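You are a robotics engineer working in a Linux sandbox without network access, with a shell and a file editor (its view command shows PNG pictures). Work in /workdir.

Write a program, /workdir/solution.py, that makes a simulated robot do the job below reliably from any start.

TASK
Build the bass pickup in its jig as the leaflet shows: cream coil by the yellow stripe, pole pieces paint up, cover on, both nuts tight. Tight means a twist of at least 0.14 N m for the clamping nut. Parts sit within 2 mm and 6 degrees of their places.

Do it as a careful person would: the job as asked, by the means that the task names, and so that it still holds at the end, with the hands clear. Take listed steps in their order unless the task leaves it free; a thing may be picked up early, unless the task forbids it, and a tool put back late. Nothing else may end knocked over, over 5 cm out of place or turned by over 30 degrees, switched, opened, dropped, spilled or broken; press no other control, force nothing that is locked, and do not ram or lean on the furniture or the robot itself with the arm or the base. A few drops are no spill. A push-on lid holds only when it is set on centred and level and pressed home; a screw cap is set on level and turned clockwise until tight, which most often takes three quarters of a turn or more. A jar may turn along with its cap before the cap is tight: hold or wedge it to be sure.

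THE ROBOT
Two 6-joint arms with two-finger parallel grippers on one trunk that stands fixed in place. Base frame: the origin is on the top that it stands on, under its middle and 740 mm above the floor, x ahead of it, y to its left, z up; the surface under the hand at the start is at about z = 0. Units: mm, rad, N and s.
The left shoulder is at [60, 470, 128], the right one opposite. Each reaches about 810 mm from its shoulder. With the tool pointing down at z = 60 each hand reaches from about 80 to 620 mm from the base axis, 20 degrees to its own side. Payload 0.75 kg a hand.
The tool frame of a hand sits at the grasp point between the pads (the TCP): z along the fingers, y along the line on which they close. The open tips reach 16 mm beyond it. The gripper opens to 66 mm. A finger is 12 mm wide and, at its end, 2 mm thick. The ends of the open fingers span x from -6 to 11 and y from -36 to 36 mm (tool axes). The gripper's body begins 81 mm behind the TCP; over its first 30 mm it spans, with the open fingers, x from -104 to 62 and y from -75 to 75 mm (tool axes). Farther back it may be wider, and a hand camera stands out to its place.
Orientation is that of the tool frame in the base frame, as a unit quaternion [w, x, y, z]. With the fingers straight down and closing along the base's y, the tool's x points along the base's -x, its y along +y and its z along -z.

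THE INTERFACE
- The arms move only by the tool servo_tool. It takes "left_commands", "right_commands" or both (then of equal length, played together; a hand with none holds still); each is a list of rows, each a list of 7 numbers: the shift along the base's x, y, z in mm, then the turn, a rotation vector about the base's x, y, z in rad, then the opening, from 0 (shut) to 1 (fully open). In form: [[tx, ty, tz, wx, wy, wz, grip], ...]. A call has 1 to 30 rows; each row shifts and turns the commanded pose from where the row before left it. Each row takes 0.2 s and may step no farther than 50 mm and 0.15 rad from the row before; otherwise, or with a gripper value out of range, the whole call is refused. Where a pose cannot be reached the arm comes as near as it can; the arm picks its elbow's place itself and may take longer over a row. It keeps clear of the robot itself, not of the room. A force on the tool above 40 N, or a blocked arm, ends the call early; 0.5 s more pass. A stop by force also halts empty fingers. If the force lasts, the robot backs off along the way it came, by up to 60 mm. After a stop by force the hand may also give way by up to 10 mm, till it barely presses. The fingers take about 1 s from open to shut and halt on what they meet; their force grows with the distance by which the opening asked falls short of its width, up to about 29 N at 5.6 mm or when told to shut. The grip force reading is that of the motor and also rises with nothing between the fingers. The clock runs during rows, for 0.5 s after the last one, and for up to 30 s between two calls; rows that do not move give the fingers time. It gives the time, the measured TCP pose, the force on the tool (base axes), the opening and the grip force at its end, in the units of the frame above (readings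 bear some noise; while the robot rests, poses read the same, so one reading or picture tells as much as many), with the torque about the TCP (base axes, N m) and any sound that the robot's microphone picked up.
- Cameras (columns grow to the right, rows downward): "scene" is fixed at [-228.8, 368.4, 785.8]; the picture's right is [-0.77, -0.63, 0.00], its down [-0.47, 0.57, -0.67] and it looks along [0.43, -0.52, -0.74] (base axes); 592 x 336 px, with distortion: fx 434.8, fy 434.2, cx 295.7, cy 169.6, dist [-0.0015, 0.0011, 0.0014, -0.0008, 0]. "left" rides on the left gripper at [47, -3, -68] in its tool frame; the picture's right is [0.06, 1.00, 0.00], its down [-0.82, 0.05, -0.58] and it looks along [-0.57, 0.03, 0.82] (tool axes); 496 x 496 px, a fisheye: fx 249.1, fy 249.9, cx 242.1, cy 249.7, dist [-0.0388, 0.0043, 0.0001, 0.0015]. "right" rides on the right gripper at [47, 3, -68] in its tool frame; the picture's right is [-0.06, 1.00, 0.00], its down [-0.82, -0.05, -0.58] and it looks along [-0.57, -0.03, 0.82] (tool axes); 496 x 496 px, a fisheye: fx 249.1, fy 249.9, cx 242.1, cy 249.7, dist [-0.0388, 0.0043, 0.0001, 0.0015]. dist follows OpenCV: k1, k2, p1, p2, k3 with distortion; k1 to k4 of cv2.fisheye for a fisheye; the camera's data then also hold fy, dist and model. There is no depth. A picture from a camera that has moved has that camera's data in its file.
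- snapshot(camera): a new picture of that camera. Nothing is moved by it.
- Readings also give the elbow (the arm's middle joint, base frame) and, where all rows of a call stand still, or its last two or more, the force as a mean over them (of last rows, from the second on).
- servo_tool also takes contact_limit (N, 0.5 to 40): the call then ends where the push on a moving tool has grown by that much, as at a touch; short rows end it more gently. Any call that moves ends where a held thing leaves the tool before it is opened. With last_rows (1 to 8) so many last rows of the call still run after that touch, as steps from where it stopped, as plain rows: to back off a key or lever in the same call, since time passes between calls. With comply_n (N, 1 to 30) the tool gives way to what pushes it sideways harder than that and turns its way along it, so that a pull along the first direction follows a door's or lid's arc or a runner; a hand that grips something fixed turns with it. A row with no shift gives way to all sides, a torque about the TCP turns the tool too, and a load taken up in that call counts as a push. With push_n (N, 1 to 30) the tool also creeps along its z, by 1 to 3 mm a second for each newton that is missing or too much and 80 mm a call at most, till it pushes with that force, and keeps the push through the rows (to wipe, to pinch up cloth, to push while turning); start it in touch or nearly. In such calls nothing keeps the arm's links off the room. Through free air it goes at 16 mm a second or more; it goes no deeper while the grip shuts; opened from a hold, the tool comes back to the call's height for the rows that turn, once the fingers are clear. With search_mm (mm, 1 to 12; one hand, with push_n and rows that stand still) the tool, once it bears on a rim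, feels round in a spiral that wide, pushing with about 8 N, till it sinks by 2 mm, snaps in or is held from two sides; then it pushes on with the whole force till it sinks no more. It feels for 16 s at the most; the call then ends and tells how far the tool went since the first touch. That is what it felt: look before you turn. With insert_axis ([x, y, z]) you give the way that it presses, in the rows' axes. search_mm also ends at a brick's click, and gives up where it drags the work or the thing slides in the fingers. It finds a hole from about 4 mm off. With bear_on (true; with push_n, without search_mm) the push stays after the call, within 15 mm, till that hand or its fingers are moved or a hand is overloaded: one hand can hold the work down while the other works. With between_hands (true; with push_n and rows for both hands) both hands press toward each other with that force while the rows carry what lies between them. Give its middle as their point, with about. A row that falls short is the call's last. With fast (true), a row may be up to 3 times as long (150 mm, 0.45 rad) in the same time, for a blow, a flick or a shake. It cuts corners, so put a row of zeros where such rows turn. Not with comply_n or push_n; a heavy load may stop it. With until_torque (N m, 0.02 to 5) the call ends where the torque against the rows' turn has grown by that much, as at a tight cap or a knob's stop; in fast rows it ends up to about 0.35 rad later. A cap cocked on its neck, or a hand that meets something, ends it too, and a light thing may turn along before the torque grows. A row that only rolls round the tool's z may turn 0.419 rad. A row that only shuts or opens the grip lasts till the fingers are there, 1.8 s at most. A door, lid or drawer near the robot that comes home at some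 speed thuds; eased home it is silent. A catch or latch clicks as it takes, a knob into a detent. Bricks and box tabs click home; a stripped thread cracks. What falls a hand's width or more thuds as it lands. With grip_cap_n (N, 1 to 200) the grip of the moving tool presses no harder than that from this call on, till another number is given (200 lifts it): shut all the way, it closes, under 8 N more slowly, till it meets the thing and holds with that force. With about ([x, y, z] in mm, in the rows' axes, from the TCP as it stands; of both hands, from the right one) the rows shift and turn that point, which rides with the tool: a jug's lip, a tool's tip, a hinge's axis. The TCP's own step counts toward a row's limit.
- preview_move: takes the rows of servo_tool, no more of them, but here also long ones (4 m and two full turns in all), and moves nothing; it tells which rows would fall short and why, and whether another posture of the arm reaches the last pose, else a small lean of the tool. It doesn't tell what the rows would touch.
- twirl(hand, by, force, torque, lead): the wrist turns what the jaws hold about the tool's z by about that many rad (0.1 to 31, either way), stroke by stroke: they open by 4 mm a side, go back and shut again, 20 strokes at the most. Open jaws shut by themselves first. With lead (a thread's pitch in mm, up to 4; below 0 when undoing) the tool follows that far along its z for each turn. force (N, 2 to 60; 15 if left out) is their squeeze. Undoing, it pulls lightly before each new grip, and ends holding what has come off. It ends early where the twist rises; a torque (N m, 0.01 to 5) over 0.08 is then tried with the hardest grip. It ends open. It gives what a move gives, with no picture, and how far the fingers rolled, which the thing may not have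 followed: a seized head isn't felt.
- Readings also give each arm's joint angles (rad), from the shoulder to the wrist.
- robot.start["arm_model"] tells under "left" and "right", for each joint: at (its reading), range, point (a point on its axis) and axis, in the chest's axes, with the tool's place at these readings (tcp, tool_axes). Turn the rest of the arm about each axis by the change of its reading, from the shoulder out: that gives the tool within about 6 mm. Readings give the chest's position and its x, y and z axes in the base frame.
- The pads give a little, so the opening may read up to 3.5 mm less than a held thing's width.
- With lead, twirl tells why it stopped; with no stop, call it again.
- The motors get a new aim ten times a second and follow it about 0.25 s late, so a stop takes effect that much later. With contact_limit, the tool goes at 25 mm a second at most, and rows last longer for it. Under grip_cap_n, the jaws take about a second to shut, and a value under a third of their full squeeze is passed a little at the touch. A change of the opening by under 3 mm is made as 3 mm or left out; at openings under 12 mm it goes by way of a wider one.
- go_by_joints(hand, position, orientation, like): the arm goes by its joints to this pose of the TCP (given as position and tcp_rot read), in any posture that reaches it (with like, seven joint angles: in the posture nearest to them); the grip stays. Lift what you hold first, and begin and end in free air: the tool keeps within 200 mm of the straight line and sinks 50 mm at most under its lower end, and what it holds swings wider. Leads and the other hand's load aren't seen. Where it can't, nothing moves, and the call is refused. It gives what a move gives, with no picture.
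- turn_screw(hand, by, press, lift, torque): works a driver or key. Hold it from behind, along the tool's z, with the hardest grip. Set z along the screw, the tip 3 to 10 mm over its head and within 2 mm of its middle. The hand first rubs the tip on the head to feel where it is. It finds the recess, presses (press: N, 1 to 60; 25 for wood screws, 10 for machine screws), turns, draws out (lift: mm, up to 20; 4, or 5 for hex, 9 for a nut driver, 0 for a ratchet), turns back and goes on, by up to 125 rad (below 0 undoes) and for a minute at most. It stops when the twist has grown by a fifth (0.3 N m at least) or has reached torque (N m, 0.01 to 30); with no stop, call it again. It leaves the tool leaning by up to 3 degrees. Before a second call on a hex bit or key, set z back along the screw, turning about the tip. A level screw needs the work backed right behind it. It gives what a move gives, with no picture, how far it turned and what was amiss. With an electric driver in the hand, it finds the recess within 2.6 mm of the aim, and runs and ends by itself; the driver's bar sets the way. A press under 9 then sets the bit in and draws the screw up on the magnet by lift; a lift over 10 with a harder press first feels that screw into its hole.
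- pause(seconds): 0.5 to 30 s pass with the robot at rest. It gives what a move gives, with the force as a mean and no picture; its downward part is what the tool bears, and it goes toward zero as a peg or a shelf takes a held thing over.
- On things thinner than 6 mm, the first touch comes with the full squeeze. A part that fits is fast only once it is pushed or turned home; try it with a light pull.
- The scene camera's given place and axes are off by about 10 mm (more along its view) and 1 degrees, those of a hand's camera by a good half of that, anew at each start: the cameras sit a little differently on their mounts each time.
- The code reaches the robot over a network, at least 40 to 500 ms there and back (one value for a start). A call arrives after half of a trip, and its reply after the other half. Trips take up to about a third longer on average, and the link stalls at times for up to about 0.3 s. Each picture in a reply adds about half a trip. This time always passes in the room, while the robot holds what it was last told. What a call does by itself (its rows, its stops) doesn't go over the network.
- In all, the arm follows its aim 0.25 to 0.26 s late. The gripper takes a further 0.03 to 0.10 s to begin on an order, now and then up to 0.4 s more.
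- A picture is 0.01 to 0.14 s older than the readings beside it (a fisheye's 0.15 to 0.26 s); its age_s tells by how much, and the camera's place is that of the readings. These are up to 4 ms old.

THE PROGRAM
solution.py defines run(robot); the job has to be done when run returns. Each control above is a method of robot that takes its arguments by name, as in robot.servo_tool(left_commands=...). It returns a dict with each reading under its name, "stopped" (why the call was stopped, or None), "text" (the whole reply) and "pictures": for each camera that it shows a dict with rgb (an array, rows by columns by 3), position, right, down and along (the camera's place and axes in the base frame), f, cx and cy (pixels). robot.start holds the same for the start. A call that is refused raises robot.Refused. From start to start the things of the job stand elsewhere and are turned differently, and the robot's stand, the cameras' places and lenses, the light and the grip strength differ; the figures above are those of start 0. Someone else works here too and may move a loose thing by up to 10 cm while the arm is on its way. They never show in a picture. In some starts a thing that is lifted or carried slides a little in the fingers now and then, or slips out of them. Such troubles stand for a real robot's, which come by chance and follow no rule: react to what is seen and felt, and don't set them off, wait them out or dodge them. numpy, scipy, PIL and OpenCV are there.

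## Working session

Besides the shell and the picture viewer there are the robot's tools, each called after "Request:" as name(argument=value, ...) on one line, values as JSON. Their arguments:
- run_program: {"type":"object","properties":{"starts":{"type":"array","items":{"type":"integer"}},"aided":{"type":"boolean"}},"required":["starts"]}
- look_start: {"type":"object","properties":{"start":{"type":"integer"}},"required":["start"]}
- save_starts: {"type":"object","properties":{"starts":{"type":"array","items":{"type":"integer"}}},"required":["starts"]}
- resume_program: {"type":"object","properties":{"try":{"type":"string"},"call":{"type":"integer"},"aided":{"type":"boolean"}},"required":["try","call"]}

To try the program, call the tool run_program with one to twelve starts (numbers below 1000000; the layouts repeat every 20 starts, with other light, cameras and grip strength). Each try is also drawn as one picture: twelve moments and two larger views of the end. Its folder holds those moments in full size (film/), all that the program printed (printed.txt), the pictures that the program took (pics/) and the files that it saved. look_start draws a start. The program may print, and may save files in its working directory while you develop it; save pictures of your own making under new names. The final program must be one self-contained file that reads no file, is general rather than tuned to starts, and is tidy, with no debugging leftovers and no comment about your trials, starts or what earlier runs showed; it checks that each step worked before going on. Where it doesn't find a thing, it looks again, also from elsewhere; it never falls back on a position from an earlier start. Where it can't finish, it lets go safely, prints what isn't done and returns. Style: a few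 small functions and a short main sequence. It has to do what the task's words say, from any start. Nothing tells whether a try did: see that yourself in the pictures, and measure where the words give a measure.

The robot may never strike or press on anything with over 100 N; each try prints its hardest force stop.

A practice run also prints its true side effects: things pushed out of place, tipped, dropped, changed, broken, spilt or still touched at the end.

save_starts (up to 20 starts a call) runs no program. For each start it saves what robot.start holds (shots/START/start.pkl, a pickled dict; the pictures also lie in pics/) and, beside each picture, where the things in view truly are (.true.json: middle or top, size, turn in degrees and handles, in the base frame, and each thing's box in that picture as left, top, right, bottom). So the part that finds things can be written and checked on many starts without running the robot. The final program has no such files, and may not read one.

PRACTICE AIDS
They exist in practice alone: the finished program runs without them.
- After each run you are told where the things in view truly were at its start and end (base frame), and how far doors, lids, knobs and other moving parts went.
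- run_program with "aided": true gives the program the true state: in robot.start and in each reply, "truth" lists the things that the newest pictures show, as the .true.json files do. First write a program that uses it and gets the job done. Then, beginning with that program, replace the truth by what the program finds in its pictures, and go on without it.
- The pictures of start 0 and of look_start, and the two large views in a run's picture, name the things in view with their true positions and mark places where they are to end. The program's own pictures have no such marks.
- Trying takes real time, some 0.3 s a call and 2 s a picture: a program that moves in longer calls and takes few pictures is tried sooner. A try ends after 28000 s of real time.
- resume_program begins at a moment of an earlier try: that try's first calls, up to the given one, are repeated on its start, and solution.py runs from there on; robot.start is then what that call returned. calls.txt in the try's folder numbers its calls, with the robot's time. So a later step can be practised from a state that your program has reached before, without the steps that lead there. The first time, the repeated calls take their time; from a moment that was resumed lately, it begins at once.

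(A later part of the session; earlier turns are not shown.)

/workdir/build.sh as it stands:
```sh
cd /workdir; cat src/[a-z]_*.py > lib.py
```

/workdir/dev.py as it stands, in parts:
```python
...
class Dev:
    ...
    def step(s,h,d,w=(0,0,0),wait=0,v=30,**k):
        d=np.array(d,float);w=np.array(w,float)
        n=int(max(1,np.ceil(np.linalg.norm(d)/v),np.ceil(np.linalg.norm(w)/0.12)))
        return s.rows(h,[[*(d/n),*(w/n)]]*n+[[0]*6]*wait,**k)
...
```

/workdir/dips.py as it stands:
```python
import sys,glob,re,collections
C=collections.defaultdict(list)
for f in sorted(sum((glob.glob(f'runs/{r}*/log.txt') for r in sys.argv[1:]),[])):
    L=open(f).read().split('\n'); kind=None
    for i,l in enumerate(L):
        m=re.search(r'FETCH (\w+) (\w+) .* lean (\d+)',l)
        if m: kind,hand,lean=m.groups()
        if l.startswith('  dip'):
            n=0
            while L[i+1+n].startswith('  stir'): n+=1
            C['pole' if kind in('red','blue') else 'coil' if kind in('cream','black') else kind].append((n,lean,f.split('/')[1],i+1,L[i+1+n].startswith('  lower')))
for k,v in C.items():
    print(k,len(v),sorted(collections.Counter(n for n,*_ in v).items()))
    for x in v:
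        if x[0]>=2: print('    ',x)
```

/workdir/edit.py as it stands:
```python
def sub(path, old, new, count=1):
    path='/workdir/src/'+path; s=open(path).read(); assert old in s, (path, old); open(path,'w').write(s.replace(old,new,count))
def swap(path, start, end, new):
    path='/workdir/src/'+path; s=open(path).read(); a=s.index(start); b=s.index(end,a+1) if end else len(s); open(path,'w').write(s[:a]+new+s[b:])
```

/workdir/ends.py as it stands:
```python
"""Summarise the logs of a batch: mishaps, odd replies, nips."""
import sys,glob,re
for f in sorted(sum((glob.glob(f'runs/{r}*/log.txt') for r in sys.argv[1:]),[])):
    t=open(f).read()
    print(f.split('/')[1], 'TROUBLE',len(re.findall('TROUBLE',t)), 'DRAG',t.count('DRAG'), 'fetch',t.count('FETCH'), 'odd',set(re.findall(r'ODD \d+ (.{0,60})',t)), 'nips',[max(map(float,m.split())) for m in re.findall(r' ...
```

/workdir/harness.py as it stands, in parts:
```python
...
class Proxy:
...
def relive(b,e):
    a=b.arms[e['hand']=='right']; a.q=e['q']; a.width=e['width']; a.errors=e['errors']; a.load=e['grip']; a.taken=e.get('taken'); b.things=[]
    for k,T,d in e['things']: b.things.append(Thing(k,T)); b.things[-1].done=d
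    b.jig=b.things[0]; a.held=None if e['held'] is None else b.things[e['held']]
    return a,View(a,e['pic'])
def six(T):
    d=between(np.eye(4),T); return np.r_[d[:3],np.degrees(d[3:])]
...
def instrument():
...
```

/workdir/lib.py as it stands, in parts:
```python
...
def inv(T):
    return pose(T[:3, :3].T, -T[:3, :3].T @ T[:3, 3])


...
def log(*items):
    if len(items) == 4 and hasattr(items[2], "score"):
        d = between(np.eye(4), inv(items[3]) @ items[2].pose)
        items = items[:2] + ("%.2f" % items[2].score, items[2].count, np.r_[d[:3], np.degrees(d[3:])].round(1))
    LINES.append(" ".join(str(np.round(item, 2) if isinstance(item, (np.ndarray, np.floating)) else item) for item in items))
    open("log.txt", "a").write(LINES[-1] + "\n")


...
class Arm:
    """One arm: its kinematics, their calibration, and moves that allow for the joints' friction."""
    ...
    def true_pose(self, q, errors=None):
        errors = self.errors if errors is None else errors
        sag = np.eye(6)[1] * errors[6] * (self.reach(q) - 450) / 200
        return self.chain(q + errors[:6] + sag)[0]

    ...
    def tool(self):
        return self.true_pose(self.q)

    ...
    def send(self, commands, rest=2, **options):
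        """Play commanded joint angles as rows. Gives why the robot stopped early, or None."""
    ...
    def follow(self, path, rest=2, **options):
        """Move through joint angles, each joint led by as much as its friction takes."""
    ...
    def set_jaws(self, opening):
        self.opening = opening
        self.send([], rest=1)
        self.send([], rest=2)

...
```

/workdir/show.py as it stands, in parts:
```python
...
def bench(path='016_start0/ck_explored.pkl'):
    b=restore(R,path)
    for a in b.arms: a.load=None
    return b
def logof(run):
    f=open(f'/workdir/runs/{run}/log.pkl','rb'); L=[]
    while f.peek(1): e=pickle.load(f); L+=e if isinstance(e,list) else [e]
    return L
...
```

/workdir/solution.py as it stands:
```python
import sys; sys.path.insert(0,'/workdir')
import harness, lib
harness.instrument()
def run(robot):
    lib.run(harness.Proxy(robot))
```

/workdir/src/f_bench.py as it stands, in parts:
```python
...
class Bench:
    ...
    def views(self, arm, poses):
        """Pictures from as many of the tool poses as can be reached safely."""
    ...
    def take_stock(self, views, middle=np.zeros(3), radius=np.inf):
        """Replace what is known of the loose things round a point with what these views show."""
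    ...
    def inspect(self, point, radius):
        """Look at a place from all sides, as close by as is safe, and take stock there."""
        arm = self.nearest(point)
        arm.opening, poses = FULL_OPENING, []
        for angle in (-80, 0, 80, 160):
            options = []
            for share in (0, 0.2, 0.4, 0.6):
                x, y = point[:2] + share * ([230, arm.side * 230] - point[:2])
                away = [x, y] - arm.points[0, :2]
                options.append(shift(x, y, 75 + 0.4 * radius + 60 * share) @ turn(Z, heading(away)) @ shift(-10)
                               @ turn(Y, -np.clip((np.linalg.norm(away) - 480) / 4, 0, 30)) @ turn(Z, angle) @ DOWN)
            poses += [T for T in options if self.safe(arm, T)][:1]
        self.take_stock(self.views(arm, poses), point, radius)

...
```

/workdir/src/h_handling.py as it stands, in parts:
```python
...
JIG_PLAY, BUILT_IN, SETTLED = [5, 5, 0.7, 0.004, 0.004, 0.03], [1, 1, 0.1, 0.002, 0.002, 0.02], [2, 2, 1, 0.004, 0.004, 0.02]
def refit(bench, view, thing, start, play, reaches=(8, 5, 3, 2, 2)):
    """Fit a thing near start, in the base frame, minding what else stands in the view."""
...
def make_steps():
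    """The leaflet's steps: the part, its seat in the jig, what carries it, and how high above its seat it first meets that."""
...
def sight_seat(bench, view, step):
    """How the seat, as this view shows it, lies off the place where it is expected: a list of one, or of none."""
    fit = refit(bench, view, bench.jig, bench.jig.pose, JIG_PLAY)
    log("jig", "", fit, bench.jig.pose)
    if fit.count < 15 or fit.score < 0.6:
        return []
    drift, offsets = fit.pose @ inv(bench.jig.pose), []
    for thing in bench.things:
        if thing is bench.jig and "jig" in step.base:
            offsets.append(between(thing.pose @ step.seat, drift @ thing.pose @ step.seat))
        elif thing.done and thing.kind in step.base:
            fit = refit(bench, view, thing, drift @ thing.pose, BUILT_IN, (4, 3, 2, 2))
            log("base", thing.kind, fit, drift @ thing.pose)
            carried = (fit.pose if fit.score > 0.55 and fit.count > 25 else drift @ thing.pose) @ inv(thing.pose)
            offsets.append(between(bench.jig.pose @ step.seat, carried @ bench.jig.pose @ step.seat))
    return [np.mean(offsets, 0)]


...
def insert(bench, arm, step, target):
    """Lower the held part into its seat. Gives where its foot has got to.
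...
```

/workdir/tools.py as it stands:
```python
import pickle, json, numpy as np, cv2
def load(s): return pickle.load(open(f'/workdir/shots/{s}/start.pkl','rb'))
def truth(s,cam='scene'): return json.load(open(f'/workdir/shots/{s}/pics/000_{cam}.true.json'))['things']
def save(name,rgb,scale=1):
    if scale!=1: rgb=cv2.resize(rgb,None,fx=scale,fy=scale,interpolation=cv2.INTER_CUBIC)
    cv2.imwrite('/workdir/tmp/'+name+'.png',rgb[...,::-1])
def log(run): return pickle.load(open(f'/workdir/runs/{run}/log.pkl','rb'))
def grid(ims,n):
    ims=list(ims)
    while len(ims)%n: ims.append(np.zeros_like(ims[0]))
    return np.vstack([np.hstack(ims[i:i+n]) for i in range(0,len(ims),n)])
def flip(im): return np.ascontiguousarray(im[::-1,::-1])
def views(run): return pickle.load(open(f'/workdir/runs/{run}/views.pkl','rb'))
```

```bash
cd /workdir; python ends.py 064; python dips.py 064; grep -v "^ \[\|   round\|   flat" runs/064_start61/log.txt | cut -c1-200 | awk '/FETCH cover/{p=1} p' | head -40
```

```text
064_start54 TROUBLE 2 DRAG 0 fetch 21 odd {'stopped in row 8 (left hand) the held thing left the tool; t', 'stopped in row 3 (left hand) the torque grew by the amount a', 'stopped in row 12 (right hand) the torque grew by the amount', 'stopped in row 5 (right hand) the held thing left the tool; '} nips [0.21, 0.31, 0.3, 0.33, 0.4]
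064_start56 TROUBLE 0 DRAG 0 fetch 19 odd {'stopped in row 2 (left hand) the torque grew by the amount a', 'stopped in row 3 (left hand) the torque grew by the amount a', 'stopped in row 13 (right hand) the torque grew by the amount'} nips [0.13, 0.28, 0.27, 0.4, 0.38]
064_start58 TROUBLE 0 DRAG 0 fetch 21 odd {'stopped in row 3 (left hand) the torque grew by the amount a', 'stopped in row 7 (right hand) the torque grew by the amount '} nips [0.26, 0.31, 0.32, 0.43]
064_start60 TROUBLE 0 DRAG 0 fetch 17 odd {'stopped in row 4 (right hand) the torque grew by the amount ', 'stopped in row 3 (right hand) the torque grew by the amount '} nips [0.3, 0.19, 0.21, 0.26, 0.33, 0.33]
064_start61 TROUBLE 2 DRAG 0 fetch 20 odd {'stopped in row 5 (left hand) the held thing left the tool; t', 'stopped in row 3 (right hand) the torque grew by the amount ', 'stopped in row 5 (right hand) the torque grew by the amount '} nips [0.26, 0.26, 0.28, 0.31]
064_start62 TROUBLE 2 DRAG 0 fetch 19 odd {'stopped in row 16 (left hand) the held thing left the tool; ', 'stopped in row 6 (right hand) the held thing left the tool; ', 'stopped in row 3 (right hand) the torque grew by the amount ', 'stopped in row 4 (left hand) the torque grew by the amount a'} nips [0.25, 0.33, 0.42, 0.41]
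064_start65 TROUBLE 0 DRAG 0 fetch 17 odd {'stopped in row 4 (right hand) the torque grew by the amount ', 'stopped in row 5 (right hand) the torque grew by the amount '} nips [0.28, 0.3, 0.31, 0.34]
064_start67 TROUBLE 0 DRAG 0 fetch 18 odd {'stopped in row 4 (right hand) the torque grew by the amount ', 'stopped in row 3 (left hand) the torque grew by the amount a'} nips [0.28, 0.34, 0.32, 0.37]
064_start68 TROUBLE 0 DRAG 0 fetch 18 odd {'stopped in row 3 (left hand) the torque grew by the amount a', 'stopped in row 3 (right hand) the torque grew by the amount '} nips [0.19, 0.3, 0.27, 0.32, 0.35]
064_start71 TROUBLE 0 DRAG 0 fetch 17 odd {'stopped in row 4 (left hand) the torque grew by the amount a', 'stopped in row 6 (right hand) the torque grew by the amount '} nips [0.23, 0.31, 0.32, 0.39]
064_start72 TROUBLE 0 DRAG 0 fetch 16 odd {'stopped in row 4 (right hand) the torque grew by the amount ', 'stopped in row 3 (left hand) the torque grew by the amount a'} nips [0.25, 0.33, 0.32, 0.33]
064_start75 TROUBLE 0 DRAG 0 fetch 18 odd {'stopped in row 4 (right hand) the torque grew by the amount ', 'stopped in row 6 (left hand) the torque grew by the amount a'} nips [0.26, 0.26, 0.34, 0.44]
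plate 12 [(0, 7), (1, 5)]
coil 24 [(0, 20), (1, 4)]
pole 102 [(0, 77), (1, 23), (2, 2)]
     (2, '0', '064_start60', 419, False)
     (2, '0', '064_start60', 429, True)
cover 12 [(0, 9), (1, 3)]
nut 24 [(0, 22), (1, 2)]
FETCH cover left 4.1 [409.59 147.02   9.55] [0. 0. 1.] to [269.97 -52.76  30.  ] lean 15
[108] track cover 0.96 238 [-0.6 -0.   0.4  0.1 -0.1  0.1]
   filled 0.87
[109] track cover 0.99 226 [ 0.1  0.1  0.3 -0.1 -0.  -0. ]
   filled 0.82
[110] load cover 0.80 167 [ 0.   0.1 -0.3 -0.  -0.   0.1]
jig  1.00 11 [ 0.4  1.5  0.   0.  -0.  -0.2]
[111] load cover 0.82 173 [ 0.   0.  -0.3 -0.1 -0.   0.1]
jig  0.00 0 [ 0. -0. -0. -0. -0. -0.]
[112] load cover 0.83 176 [-0.   0.1 -0.4  0.  -0.   0.1]
TROUBLE the jig can't be made out
checkpoint t533 call 533
[113] load cover 0.77 162 [ 0.   0.  -0.4 -0.  -0.   0.1]
  lower -0.1 [-0.17  0.08  0.7 ]
  lower -4 [ 0.75 -0.58  0.61]
STOCK nut~[388,-69,11] nut~[320,-236,11] cover[410,199,10]
[118] seated cover 0.41 60 [-0.  -0.   1.   1.5  0.6  0.5]
   off [0.7  0.82 3.03] jig 0.92 195 
[119] seated cover 0.41 70 [ 0.4  0.5  1.1 -0.7 -1.3 -0.2]
   off [0.71 0.82 2.38] jig 0.78 178 
[120] seated cover 0.47 65 [-0.2 -0.9  0.6  0.7 -1.1  0.1]
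   off [0.7  1.17 1.71] jig 0.82 192 
FETCH cover left 9.3 [410.13 198.62   9.55] [0. 0. 1.] to [269.97 -52.76  30.  ] lean 15
[121] track cover 1.00 265 [-0.4  0.4  0.6 -0.1 -0.1 -0.1]
   filled 0.97
[122] track cover 0.96 242 [ 0.1  0.2  0.   0.1  0.  -0. ]
   filled 0.88
[123] load cover 0.75 173 [-0.1  0.1  0.   0.   0.   0.1]
jig  0.92 76 [0.2 0.1 0.1 0.  0.1 0.1]
base cream 0.98 41 [-0.3 -0.8  0.  -0.   0.  -0.1]
base black 1.00 38 [-0.2 -0.3 -0.  -0.  -0.  -0.3]
[124] load cover 0.78 180 [-0.1  0.1  0.   0.1  0.   0.1]
jig  0.95 81 [ 0.6  0.1 -0.5  0.1  0.1  0.1]
base cream 0.98 44 [-0.2 -0.8  0.   0.  -0.   0. ]
base black 0.77 33 [-1.2  0.  -0.   0.  -0.  -0.4]
[125] load cover 0.81 187 [-0.1  0.1  0.   0.1  0.   0.1]
  lined up 4 [-0.25 -0.21] 4.5
  dip [-0.12  0.   -4.21] [-0.5  3.   3.4]
  lower 5.3 [-0.11  0.03  4.59]
  lower -0.2 [0.33 0.15 0.81]
```

```bash
cd /workdir && python show.py 064_start61 110,111,112,123,124,125
```

```text
(no output)
```

View /workdir/tmp/s.png

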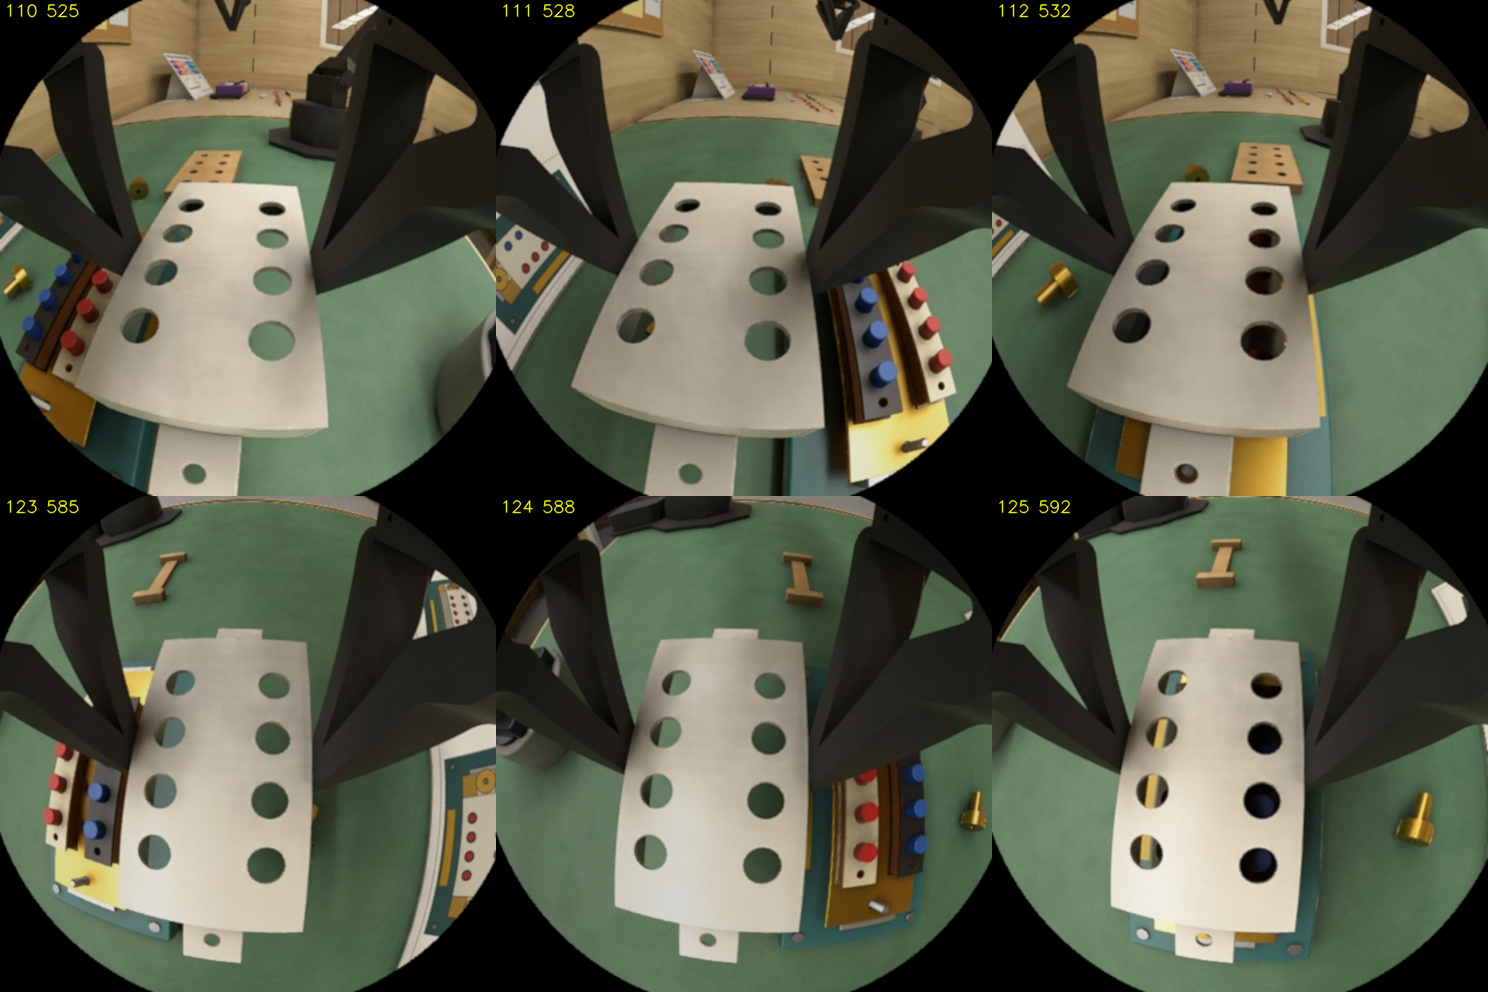

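```bash
cd /workdir && python - <<'E'
from edit import *
swap('h_handling.py','''    fit = refit(bench, view, bench.jig, bench.jig.pose, JIG_PLAY)
    log("jig"''','''    for thing in bench.things:
        if thing is bench.jig and "jig" in step.base:''','''    for guide in [thing for thing in bench.things if thing.done and thing.name in ("jig", "plate", "coil")]:
        fit = refit(bench, view, guide, guide.pose, JIG_PLAY)
        log("jig", guide.kind, fit, guide.pose)
        if fit.count >= 20 and fit.score >= 0.6:
            break
    else:
        return []
    drift, offsets = fit.pose @ inv(guide.pose), []
''')
E
sh build.sh; cat > tmp/t2.py <<'E'
import sys; sys.path.insert(0,'/workdir')
from show import *
import glob,re
lib.log=lambda *a: print('   ',a[0],a[1],round(float(a[2].score),2),a[2].count,six(inv(a[3])@a[2].pose))
run='064_start61'; P=logof(run); b=bench(run+'/ck_explored.pkl'); step=make_steps()[11]
for i in (110,111,123,124):
    a,v=relive(b,P[i]); print(i,sight_seat(b,v,step))
E
python tmp/t2.py; grep -h "^jig" runs/064*/log.txt runs/05[36]*/log.txt | awk '{if ($3<30 || $2<0.65) print}' 
```

```text
    jig jig 1.0 10 [ 0.43  1.88 -0.01  0.01 -0.01 -0.12]
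    jig plate 0.88 15 [ 0.42  0.54  0.11  0.01 -0.02  0.05]
    jig cream 1.0 21 [ 1.13 -0.88  0.08  0.   -0.    0.29]
    base cream 1.0 21 [ 0.02  0.    0.    0.   -0.    0.04]
    base black 0.93 39 [ 0.08  0.39 -0.    0.    0.   -0.46]
110 [array([ 1.15, -0.63,  0.08,  0.  , -0.  ,  0.  ])]
    jig jig 0.0 0 [ 0. -0. -0. -0. -0. -0.]
    jig plate 0.74 34 [ 1.28 -0.97  0.06  0.01  0.01  0.43]
    base cream 1.0 59 [-0.85 -0.19  0.01  0.    0.01 -0.29]
    base black 1.0 54 [-0.66  0.06 -0.   -0.01 -0.01 -0.79]
111 [array([ 0.77, -0.97,  0.06,  0.  ,  0.  ,  0.  ])]
    jig jig 0.89 75 [0.18 0.1  0.07 0.02 0.06 0.08]
    base cream 0.98 43 [-0.33 -0.83  0.01 -0.    0.   -0.06]
    base black 1.0 38 [-0.22 -0.26 -0.   -0.   -0.   -0.29]
123 [array([ 0.03, -0.26,  0.07,  0.  ,  0.  , -0.  ])]
    jig jig 0.94 80 [ 0.59  0.14 -0.45  0.06  0.09  0.07]
    base cream 1.0 45 [-0.19 -0.85  0.    0.   -0.01  0.02]
    base black 0.77 34 [-1.21  0.01 -0.01  0.   -0.01 -0.39]
124 [array([ 0.17, -0.14, -0.45,  0.  ,  0.  , -0.  ])]
jig  0.95 20 [-0.4 -0.  -0.   0.  -0.   0.1]
jig  1.00 11 [ 0.2  0.   0.   0.   0.  -0. ]
jig  1.00 11 [ 0.4  1.5  0.   0.  -0.  -0.2]
jig  0.00 0 [ 0. -0. -0. -0. -0. -0.]
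jig  1.00 27 [-0.1  0.7  0.  -0.   0.  -0.3]
jig  1.00 20 [-0.4  0.2 -0.1 -0.  -0.  -0.4]
jig  0.96 22 [-0.3  1.3 -0.  -0.  -0.  -0.3]
jig  1.00 17 [-0.5 -0.1  0.4  0.  -0.  -0.1]
jig  1.00 13 [0.  0.4 0.5 0.  0.  0.1]
jig  1.00 17 [-0.3  0.5 -0.3  0.   0.   0. ]
jig  0.96 24 [-0.5  0.   0.8  0.   0.  -0.2]
jig  1.00 19 [-0.   0.1  0.1 -0.   0.  -0.1]
jig  0.82 27 [-0.1 -0.1 -0.2 -0.   0.   0. ]
jig  0.82 23 [ 0.1 -0.2  0.1  0.   0.   0.1]
jig  0.86 24 [-0.8  0.1  0.   0.   0.  -0.4]
jig  0.92 23 [-0.8  0.6 -0.2 -0.   0.  -0.2]
jig  1.00 14 [-0.6 -0.4  0.   0.   0.  -0.3]
jig  1.00 25 [-0.  -0.3  0.1 -0.   0.  -0. ]
jig  0.83 15 [-0.1 -0.6  0.   0.  -0.  -0.2]
jig  0.00 0 [ 0.  0.  0. -0. -0. -0.]
```

```bash
cd /workdir && python - <<'E'
from edit import *
sub('f_bench.py','''        self.take_stock(self.views(arm, poses), point, radius)''','''        if poses:
            self.take_stock(self.views(arm, poses), point, radius)''')
E
sh build.sh; cat > chaos_main.py <<'E'
import sys; sys.path.insert(0,'/workdir')
import harness, lib, numpy as np
harness.instrument()
def run(robot):
    rng=np.random.default_rng(int(abs(robot.start['pictures']['scene']['position'][0])*1000)); follow=lib.Arm.follow
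    def chaotic(arm,path,rest=2,**k):
        if arm.held is not None and sys._getframe(1).f_code.co_name=='travel' and rng.random()<0.075:
            n=rng.integers(len(path))+1
            if arm.true_pose(path[n-1])[2,3]>45:
                follow(arm,path[:n],0); lib.log('CHAOS',arm.held.kind,arm.tool[:3,3])
                arm.opening=min(arm.width+6,66); arm.send([],rest=1); arm.set_jaws(0); return 'chaos: dropped '+arm.held.kind
        return follow(arm,path,rest,**k)
    lib.Arm.follow=chaotic
    lib.run(harness.Proxy(robot))
E
cp chaos_main.py solution.py
```

```text
(no output)
```

Request:
run_program(starts=[0,1,2,3,4,5,6,7])

```text
start 0: the program ran to its end; ended at 3897 s after 1941 calls; force stops 0; side effects: none; picture: runs/065_start0/film.png
truly, at the start (base frame, mm): pickup baseplate middle [233.0, 185.0, 18.0], turned -90.0 degrees; pickup coil middle [416.0, 22.0, 6.0], turned 140.0 degrees; pole piece middle [73.0, -230.0, 10.0], turned -43.0 degrees; pole piece middle [144.0, -315.0, 10.0], turned 14.0 degrees; pole piece middle [153.0, -176.0, 10.0], turned 116.0 degrees; pole piece middle [191.0, -347.0, 10.0], turned -127.0 degrees; pickup coil middle [317.0, 140.0, 6.0], turned 90.0 degrees; pole piece middle [173.0, -229.0, 10.0], turned 5.0 degrees; pole piece middle [222.0, -330.0, 14.0], turned -90.0 degrees; pole piece middle [205.0, -193.0, 10.0], turned 113.0 degrees; pole piece middle [114.0, -221.0, 10.0], turned 143.0 degrees; pickup cover middle [426.0, 152.0, 10.0], turned -117.0 degrees; clamping nut middle [379.0, -98.0, 11.0], turned -174.0 degrees; clamping nut middle [330.0, -231.0, 11.0], turned 122.0 degrees; leaflet middle [602.0, -106.0, 133.0], turned -90.0 degrees
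truly, at the end (base frame, mm): pickup baseplate middle [263.0, -50.0, 32.0], turned -90.0 degrees; pickup coil middle [247.0, -50.0, 36.0], turned 90.0 degrees; pole piece middle [247.0, -79.0, 40.0], turned -71.0 degrees; pole piece middle [247.0, -60.0, 40.0], turned -75.0 degrees; pole piece middle [246.0, -41.0, 40.0], turned 75.0 degrees; pole piece middle [246.0, -22.0, 40.0], turned -131.0 degrees; pickup coil middle [280.0, -50.0, 36.0], turned -90.0 degrees; pole piece middle [280.0, -60.0, 40.0], turned 46.0 degrees; pole piece middle [280.0, -22.0, 40.0], turned -61.0 degrees; pole piece middle [280.0, -79.0, 40.0], turned -75.0 degrees; pole piece middle [280.0, -41.0, 40.0], turned -174.0 degrees; pickup cover middle [263.0, -51.0, 40.0], turned -90.0 degrees; clamping nut middle [263.0, 13.0, 48.0], turned -123.0 degrees; clamping nut middle [263.0, -113.0, 48.0], turned 145.0 degrees
Mishap on trying to fit a plate: chaos: dropped plate
Mishap on trying to fit a plate: stopped in row 4 (right hand): the held thing left the tool; the commanded pose is now the measured one
Mishap on trying to fit a plate: stopped in row 4 (left hand): the held thing left the tool; the commanded pose is now the measured one
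Mishap on trying to fit a blue pole: chaos: dropped blue
Mishap on trying to fit a blue pole: chaos: dropped blue
Mishap on trying to fit a red pole: chaos: dropped red
Mishap on trying to fit a red pole: chaos: dropped red
Mishap on trying to fit a red pole: chaos: dropped red
Mishap on trying to fit a red pole: chaos: dropped red
Mishap on trying to fit a nut: chaos: dropped nut

start 1: the program ran to its end; ended at 3773 s after 1843 calls; force stops 0; side effects: none; picture: runs/065_start1/film.png
truly, at the start (base frame, mm): pickup baseplate middle [233.0, 185.0, 18.0], turned -90.0 degrees; pickup coil middle [315.0, 151.0, 6.0], turned 119.0 degrees; pole piece middle [125.0, -104.0, 10.0], turned -19.0 degrees; pole piece middle [76.0, -249.0, 10.0], turned 90.0 degrees; pole piece middle [109.0, -248.0, 10.0], turned 130.0 degrees; pole piece middle [254.0, -330.0, 14.0], turned -90.0 degrees; pickup coil middle [252.0, 338.0, 6.0], turned 152.0 degrees; pole piece middle [82.0, -173.0, 10.0], turned 87.0 degrees; pole piece middle [222.0, -330.0, 14.0], turned -90.0 degrees; pole piece middle [416.0, -167.0, 10.0], turned -14.0 degrees; pole piece middle [172.0, -212.0, 10.0], turned 78.0 degrees; pickup cover middle [402.0, 151.0, 10.0], turned -81.0 degrees; clamping nut middle [381.0, -65.0, 11.0], turned 66.0 degrees; clamping nut middle [314.0, -234.0, 11.0], turned -64.0 degrees; leaflet middle [590.0, 4.0, 133.0], turned -97.0 degrees
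truly, at the end (base frame, mm): pickup baseplate middle [263.0, -51.0, 32.0], turned 90.0 degrees; pickup coil middle [246.0, -51.0, 36.0], turned -90.0 degrees; pole piece middle [125.0, -104.0, 10.0], turned -19.0 degrees; pole piece middle [76.0, -249.0, 10.0], turned 90.0 degrees; pole piece middle [109.0, -248.0, 10.0], turned 130.0 degrees; pole piece middle [254.0, -330.0, 14.0], turned -90.0 degrees; pickup coil middle [279.0, -51.0, 36.0], turned -90.0 degrees; pole piece middle [279.0, -61.0, 40.0], turned 123.0 degrees; pole piece middle [279.0, -41.0, 40.0], turned -20.0 degrees; pole piece middle [327.0, -317.0, 5.0], turned -180.0 degrees; pole piece middle [279.0, -80.0, 40.0], turned 72.0 degrees; pickup cover middle [402.0, 151.0, 10.0], turned -81.0 degrees; clamping nut middle [381.0, -65.0, 11.0], turned 66.0 degrees; clamping nut middle [314.0, -234.0, 11.0], turned -64.0 degrees
Mishap on trying to fit a blue pole: chaos: dropped blue
Mishap on trying to fit a blue pole: chaos: dropped blue
Mishap on trying to fit a blue pole: the blue part could not be brought into a good position
Mishap on trying to fit a blue pole: chaos: dropped blue
Mishap on trying to fit a blue pole: the blue part could not be brought into a good position
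Mishap on trying to fit a blue pole: chaos: dropped blue
Mishap on trying to fit a blue pole: chaos: dropped blue
Mishap on trying to fit a blue pole: the blue part could not be brought into a good position
Mishap on trying to fit a blue pole: the blue part could not be brought into a good position
Not done: fit a blue pole, fit a red pole, fit a red pole, fit a red pole, fit a red pole, fit a cover, fit a nut, fit a nut, tighten a nut, tighten a nut

start 2: the program ran to its end; ended at 1739 s after 906 calls; force stops 0; side effects: none; picture: runs/065_start2/film.png
truly, at the start (base frame, mm): pickup baseplate middle [133.0, 235.0, 18.0], turned -90.0 degrees; pickup coil middle [199.0, 164.0, 6.0], turned 75.0 degrees; pole piece middle [52.0, -145.0, 10.0], turned 166.0 degrees; pole piece middle [64.0, -103.0, 10.0], turned -132.0 degrees; pole piece middle [190.0, -291.0, 10.0], turned 159.0 degrees; pickup coil middle [371.0, 310.0, 6.0], turned -79.0 degrees; pole piece middle [101.0, -330.0, 10.0], turned -108.0 degrees; pole piece middle [277.0, -50.0, 10.0], turned 15.0 degrees; pickup cover middle [293.0, 170.0, 10.0], turned -63.0 degrees; clamping nut middle [337.0, -83.0, 11.0], turned 99.0 degrees; clamping nut middle [363.0, -287.0, 11.0], turned -49.0 degrees; leaflet middle [487.0, 4.0, 133.0], turned -87.0 degrees
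truly, at the end (base frame, mm): pickup baseplate middle [163.0, 1.0, 32.0], turned -90.0 degrees; pickup coil middle [146.0, 0.0, 36.0], turned 90.0 degrees; pole piece middle [146.0, 29.0, 40.0], turned -105.0 degrees; pole piece middle [147.0, -28.0, 40.0], turned 165.0 degrees; pole piece middle [146.0, 10.0, 40.0], turned 15.0 degrees; pole piece middle [146.0, -9.0, 40.0], turned -135.0 degrees; pickup coil middle [179.0, 0.0, 36.0], turned 90.0 degrees; pole piece middle [180.0, 10.0, 40.0], turned 75.0 degrees; pole piece middle [180.0, 29.0, 40.0], turned 75.0 degrees; pole piece middle [180.0, -28.0, 40.0], turned 15.0 degrees; pole piece middle [180.0, -9.0, 40.0], turned -135.0 degrees; pickup cover middle [163.0, -1.0, 40.0], turned -90.0 degrees; clamping nut middle [163.0, 63.0, 48.0], turned 113.0 degrees; clamping nut middle [163.0, -63.0, 48.0], turned -18.0 degrees

start 3: the program ran to its end; ended at 7573 s after 2955 calls; force stops 0; side effects: none; picture: runs/065_start3/film.png
truly, at the start (base frame, mm): pickup baseplate middle [83.0, 185.0, 18.0], turned -90.0 degrees; pickup coil middle [259.0, -26.0, 6.0], turned 172.0 degrees; pole piece middle [130.0, -327.0, 10.0], turned 170.0 degrees; pole piece middle [252.0, -236.0, 10.0], turned -160.0 degrees; pole piece middle [206.0, -301.0, 10.0], turned 89.0 degrees; pickup coil middle [190.0, 282.0, 6.0], turned -95.0 degrees; pole piece middle [171.0, -371.0, 10.0], turned 43.0 degrees; pole piece middle [149.0, -288.0, 10.0], turned 139.0 degrees; pickup cover middle [238.0, 104.0, 10.0], turned -96.0 degrees; clamping nut middle [183.0, -215.0, 11.0], turned -65.0 degrees; clamping nut middle [295.0, -272.0, 11.0], turned -86.0 degrees; leaflet middle [437.0,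 -117.0, 133.0], turned -89.0 degrees
truly, at the end (base frame, mm): pickup baseplate middle [113.0, -50.0, 32.0], turned -90.0 degrees; pickup coil middle [97.0, -50.0, 36.0], turned -90.0 degrees; pole piece middle [97.0, -60.0, 40.0], turned -95.0 degrees; pole piece middle [96.0, -22.0, 40.0], turned 132.0 degrees; pole piece middle [97.0, -79.0, 40.0], turned -103.0 degrees; pole piece middle [97.0, -41.0, 40.0], turned 117.0 degrees; pickup coil middle [130.0, -50.0, 36.0], turned -90.0 degrees; pole piece middle [130.0, -41.0, 40.0], turned -164.0 degrees; pole piece middle [129.0, -22.0, 40.0], turned 132.0 degrees; pole piece middle [130.0, -79.0, 40.0], turned 153.0 degrees; pole piece middle [130.0, -60.0, 40.0], turned -156.0 degrees; pickup cover middle [113.0, -51.0, 40.0], turned -90.0 degrees; clamping nut middle [113.0, -113.0, 48.0], turned 110.0 degrees; clamping nut middle [113.0, 13.0, 48.0], turned 33.0 degrees; leaflet middle [437.0, -117.0, 133.0], turned -89.0 degrees
Mishap on trying to fit a plate: stopped in row 4 (left hand): the held thing left the tool; the commanded pose is now the measured one
Mishap on trying to fit a cream coil: stopped in row 4 (right hand): the held thing left the tool; the commanded pose is now the measured one
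Mishap on trying to fit a black coil: stopped in row 7 (left hand): the held thing left the tool; the commanded pose is now the measured one
Mishap on trying to fit a blue pole: chaos: dropped blue
Mishap on trying to fit a blue pole: chaos: dropped blue
Mishap on trying to fit a blue pole: the blue part could not be brought into a good position
Mishap on trying to fit a blue pole: chaos: dropped blue
Mishap on trying to fit a blue pole: the blue part could not be brought into a good position
Mishap on trying to fit a blue pole: chaos: dropped blue
Mishap on trying to fit a blue pole: chaos: dropped blue
Mishap on trying to fit a blue pole: the blue part could not be brought into a good position
Mishap on trying to fit a blue pole: the blue part could not be brought into a good position
Mishap on trying to fit a blue pole: chaos: dropped blue
Mishap on trying to fit a nut: chaos: dropped nut
Mishap on trying to fit a nut: stopped in row 5 (right hand): the held thing left the tool; the commanded pose is now the measured one

start 4: the program ran to its end; ended at 2386 s after 1128 calls; force stops 0; side effects: none; picture: runs/065_start4/film.png
truly, at the start (base frame, mm): pickup baseplate middle [283.0, 235.0, 18.0], turned -90.0 degrees; pickup coil middle [353.0, 139.0, 6.0], turned 3.0 degrees; pole piece middle [173.0, -217.0, 10.0], turned 56.0 degrees; pole piece middle [162.0, -257.0, 10.0], turned -20.0 degrees; pole piece middle [245.0, -256.0, 10.0], turned 78.0 degrees; pole piece middle [304.0, -280.0, 14.0], turned -90.0 degrees; pickup coil middle [374.0, 355.0, 6.0], turned -120.0 degrees; pole piece middle [327.0, -144.0, 10.0], turned -153.0 degrees; pole piece middle [187.0, -182.0, 10.0], turned -105.0 degrees; pole piece middle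 [213.0, -101.0, 10.0], turned -8.0 degrees; pole piece middle [304.0, -250.0, 14.0], turned -90.0 degrees; pickup cover middle [476.0, 210.0, 10.0], turned -97.0 degrees; clamping nut middle [467.0, -148.0, 11.0], turned -49.0 degrees; clamping nut middle [392.0, -337.0, 11.0], turned -81.0 degrees; leaflet middle [633.0, -102.0, 133.0], turned -97.0 degrees
truly, at the end (base frame, mm): pickup baseplate middle [313.0, 0.0, 32.0], turned -90.0 degrees; pickup coil middle [296.0, 0.0, 36.0], turned 90.0 degrees; pole piece middle [296.0, 9.0, 40.0], turned 16.0 degrees; pole piece middle [296.0, -29.0, 40.0], turned -49.0 degrees; pole piece middle [296.0, 28.0, 40.0], turned -45.0 degrees; pole piece middle [296.0, -10.0, 40.0], turned 161.0 degrees; pole piece middle [329.0, -29.0, 40.0], turned 119.0 degrees; pole piece middle [329.0, -10.0, 40.0], turned 136.0 degrees; pole piece middle [329.0, 9.0, 40.0], turned -126.0 degrees; pole piece middle [329.0, 28.0, 40.0], turned 160.0 degrees; pickup cover middle [313.0, -1.0, 40.0], turned -90.0 degrees; clamping nut middle [313.0, 63.0, 48.0], turned -171.0 degrees; clamping nut middle [313.0, -63.0, 48.0], turned -60.0 degrees
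Mishap on trying to fit a red pole: chaos: dropped red
Mishap on trying to fit a red pole: chaos: dropped red
Mishap on trying to fit a nut: chaos: dropped nut
Mishap on trying to fit a nut: chaos: dropped nut

start 5: the program ran to its end; ended at 1466 s after 709 calls; force stops 0; side effects: none; picture: runs/065_start5/film.png
truly, at the start (base frame, mm): pickup baseplate middle [133.0, 185.0, 18.0], turned -90.0 degrees; pickup coil middle [205.0, 159.0, 6.0], turned -94.0 degrees; pole piece middle [17.0, -177.0, 10.0], turned -53.0 degrees; pole piece middle [122.0, -300.0, 14.0], turned -90.0 degrees; pole piece middle [143.0, -191.0, 10.0], turned 70.0 degrees; pole piece middle [-31.0, -200.0, 10.0], turned -80.0 degrees; pickup coil middle [149.0, 324.0, 6.0], turned -25.0 degrees; pole piece middle [43.0, -129.0, 10.0], turned 0.0 degrees; pole piece middle [61.0, -239.0, 10.0], turned 71.0 degrees; pole piece middle [43.0, -93.0, 10.0], turned 171.0 degrees; pole piece middle [203.0, -241.0, 10.0], turned 143.0 degrees; pickup cover middle [323.0, 186.0, 10.0], turned -121.0 degrees; clamping nut middle [233.0, -141.0, 11.0], turned 89.0 degrees; clamping nut middle [219.0, -199.0, 11.0], turned 130.0 degrees; leaflet middle [421.0, -170.0, 133.0], turned -81.0 degrees
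truly, at the end (base frame, mm): pickup baseplate middle [163.0, -50.0, 32.0], turned -90.0 degrees; pickup coil middle [147.0, -50.0, 36.0], turned -90.0 degrees; pole piece middle [17.0, -177.0, 10.0], turned -53.0 degrees; pole piece middle [122.0, -300.0, 14.0], turned -90.0 degrees; pole piece middle [143.0, -191.0, 10.0], turned 70.0 degrees; pole piece middle [-31.0, -200.0, 10.0], turned -80.0 degrees; pickup coil middle [149.0, 212.0, 11.0], turned 16.0 degrees; pole piece middle [43.0, -129.0, 10.0], turned 0.0 degrees; pole piece middle [61.0, -239.0, 10.0], turned 71.0 degrees; pole piece middle [43.0, -93.0, 10.0], turned 171.0 degrees; pole piece middle [203.0, -241.0, 10.0], turned 143.0 degrees; pickup cover middle [323.0, 186.0, 10.0], turned -121.0 degrees; clamping nut middle [233.0, -141.0, 11.0], turned 89.0 degrees; clamping nut middle [219.0, -199.0, 11.0], turned 130.0 degrees; leaflet middle [421.0, -170.0, 133.0], turned -81.0 degrees
Mishap on trying to fit a cream coil: chaos: dropped cream
Mishap on trying to fit a black coil: chaos: dropped black
Mishap on trying to fit a black coil: no black part is in sight
Mishap on trying to fit a black coil: no black part is in sight
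Mishap on trying to fit a black coil: no black part is in sight
Mishap on trying to fit a black coil: no black part is in sight
Mishap on trying to fit a black coil: no black part is in sight
Mishap on trying to fit a black coil: no black part is in sight
Mishap on trying to fit a black coil: no black part is in sight
Not done: fit a black coil, fit a blue pole, fit a blue pole, fit a blue pole, fit a blue pole, fit a red pole, fit a red pole, fit a red pole, fit a red pole, fit a cover, fit a nut, fit a nut, tighten a nut, tighten a nut

start 6: the program ran to its end; ended at 2109 s after 1068 calls; force stops 0; side effects: none; picture: runs/065_start6/film.png
truly, at the start (base frame, mm): pickup baseplate middle [233.0, 185.0, 18.0], turned -90.0 degrees; pickup coil middle [280.0, 81.0, 6.0], turned 173.0 degrees; pole piece middle [297.0, -226.0, 5.0], turned 93.0 degrees; pole piece middle [108.0, -327.0, 10.0], turned -88.0 degrees; pole piece middle [166.0, -201.0, 10.0], turned -10.0 degrees; pole piece middle [222.0, -300.0, 14.0], turned 134.0 degrees; pickup coil middle [268.0, 339.0, 6.0], turned 155.0 degrees; pole piece middle [346.0, -77.0, 10.0], turned -162.0 degrees; pole piece middle [77.0, -249.0, 10.0], turned -102.0 degrees; pole piece middle [180.0, -158.0, 10.0], turned 106.0 degrees; pole piece middle [254.0, -300.0, 14.0], turned -90.0 degrees; pickup cover middle [376.0, 272.0, 10.0], turned 79.0 degrees; clamping nut middle [433.0, -166.0, 15.0], turned -109.0 degrees; clamping nut middle [403.0, -268.0, 11.0], turned -140.0 degrees; leaflet middle [590.0, -115.0, 133.0], turned -81.0 degrees
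truly, at the end (base frame, mm): pickup baseplate middle [263.0, -50.0, 32.0], turned -90.0 degrees; pole piece middle [246.0, -22.0, 40.0], turned 45.0 degrees; pole piece middle [246.0, -41.0, 40.0], turned 122.0 degrees; pole piece middle [246.0, -79.0, 40.0], turned -19.0 degrees; pole piece middle [246.0, -60.0, 40.0], turned -165.0 degrees; pole piece middle [279.0, -79.0, 40.0], turned -163.0 degrees; pole piece middle [279.0, -22.0, 40.0], turned -107.0 degrees; pole piece middle [279.0, -60.0, 40.0], turned 165.0 degrees; pole piece middle [279.0, -41.0, 40.0], turned -19.0 degrees; pickup cover middle [262.0, -51.0, 40.0], turned 90.0 degrees; clamping nut middle [263.0, -113.0, 48.0], turned 144.0 degrees; clamping nut middle [263.0, 13.0, 48.0], turned -16.0 degrees
Mishap on trying to fit a blue pole: chaos: dropped blue
Mishap on trying to fit a nut: chaos: dropped nut

start 7: the program ran to its end; ended at 465 s after 234 calls; force stops 0; side effects: pu plate is still touched; picture: runs/065_start7/film.png
truly, at the start (base frame, mm): pickup baseplate middle [283.0, 235.0, 18.0], turned -90.0 degrees; pickup coil middle [381.0, 165.0, 6.0], turned 162.0 degrees; pole piece middle [362.0, -178.0, 10.0], turned -61.0 degrees; pole piece middle [272.0, -250.0, 14.0], turned -90.0 degrees; pole piece middle [304.0, -220.0, 14.0], turned -90.0 degrees; pole piece middle [365.0, -352.0, 10.0], turned -14.0 degrees; pickup coil middle [436.0, 353.0, 6.0], turned 170.0 degrees; pole piece middle [342.0, -125.0, 10.0], turned -4.0 degrees; pole piece middle [272.0, -280.0, 14.0], turned -90.0 degrees; pole piece middle [304.0, -190.0, 14.0], turned -90.0 degrees; pole piece middle [304.0, -250.0, 14.0], turned -90.0 degrees; pickup cover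 middle [487.0, 208.0, 10.0], turned -94.0 degrees; clamping nut middle [395.0, -126.0, 11.0], turned 42.0 degrees; clamping nut middle [462.0, -223.0, 11.0], turned -155.0 degrees; leaflet middle [649.0, -71.0, 133.0], turned -87.0 degrees
truly, at the end (base frame, mm): pickup baseplate middle [397.0, 7.0, 4.0], turned -89.0 degrees; pickup coil middle [381.0, 165.0, 6.0], turned 162.0 degrees; pole piece middle [362.0, -178.0, 10.0], turned -61.0 degrees; pole piece middle [272.0, -250.0, 14.0], turned -90.0 degrees; pole piece middle [304.0, -220.0, 14.0], turned -90.0 degrees; pole piece middle [365.0, -352.0, 10.0], turned -14.0 degrees; pickup coil middle [436.0, 353.0, 6.0], turned 170.0 degrees; pole piece middle [342.0, -125.0, 10.0], turned -4.0 degrees; pole piece middle [272.0, -280.0, 14.0], turned -90.0 degrees; pole piece middle [304.0, -190.0, 14.0], turned -90.0 degrees; pole piece middle [304.0, -250.0, 14.0], turned -90.0 degrees; pickup cover middle [487.0, 208.0, 10.0], turned -94.0 degrees; clamping nut middle [395.0, -126.0, 11.0], turned 42.0 degrees; clamping nut middle [462.0, -223.0, 11.0], turned -155.0 degrees; leaflet middle [649.0, -71.0, 133.0], turned -87.0 degrees
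Mishap on trying to fit a plate: chaos: dropped plate
Mishap on trying to fit a plate: the fingers did not get down round the plate
Mishap on trying to fit a plate: a pose is out of reach
Mishap on trying to fit a plate: a pose is out of reach
Mishap on trying to fit a plate: a pose is out of reach
Mishap on trying to fit a plate: a pose is out of reach
Mishap on trying to fit a plate: a pose is out of reach
Mishap on trying to fit a plate: a pose is out of reach
While withdrawing: a pose is out of reach
While withdrawing: no clear way leads to a pose
Not done: fit a plate, fit a cream coil, fit a black coil, fit a blue pole, fit a blue pole, fit a blue pole, fit a blue pole, fit a red pole, fit a red pole, fit a red pole, fit a red pole, fit a cover, fit a nut, fit a nut, tighten a nut, tighten a nut
```

```bash
cd /workdir && wc -l src/* && cat build.sh && ls runs | tail -12
```

```text
      0 src/__pycache__
     71 src/a_geometry.py
     11 src/a_log.py
    202 src/b_arm.py
    175 src/c_shapes.py
    114 src/d_vision.py
    369 src/e_finding.py
    186 src/f_bench.py
    118 src/g_plans.py
    472 src/h_handling.py
     69 src/i_main.py
   1787 totalwc: src/__pycache__: Is a directory
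```

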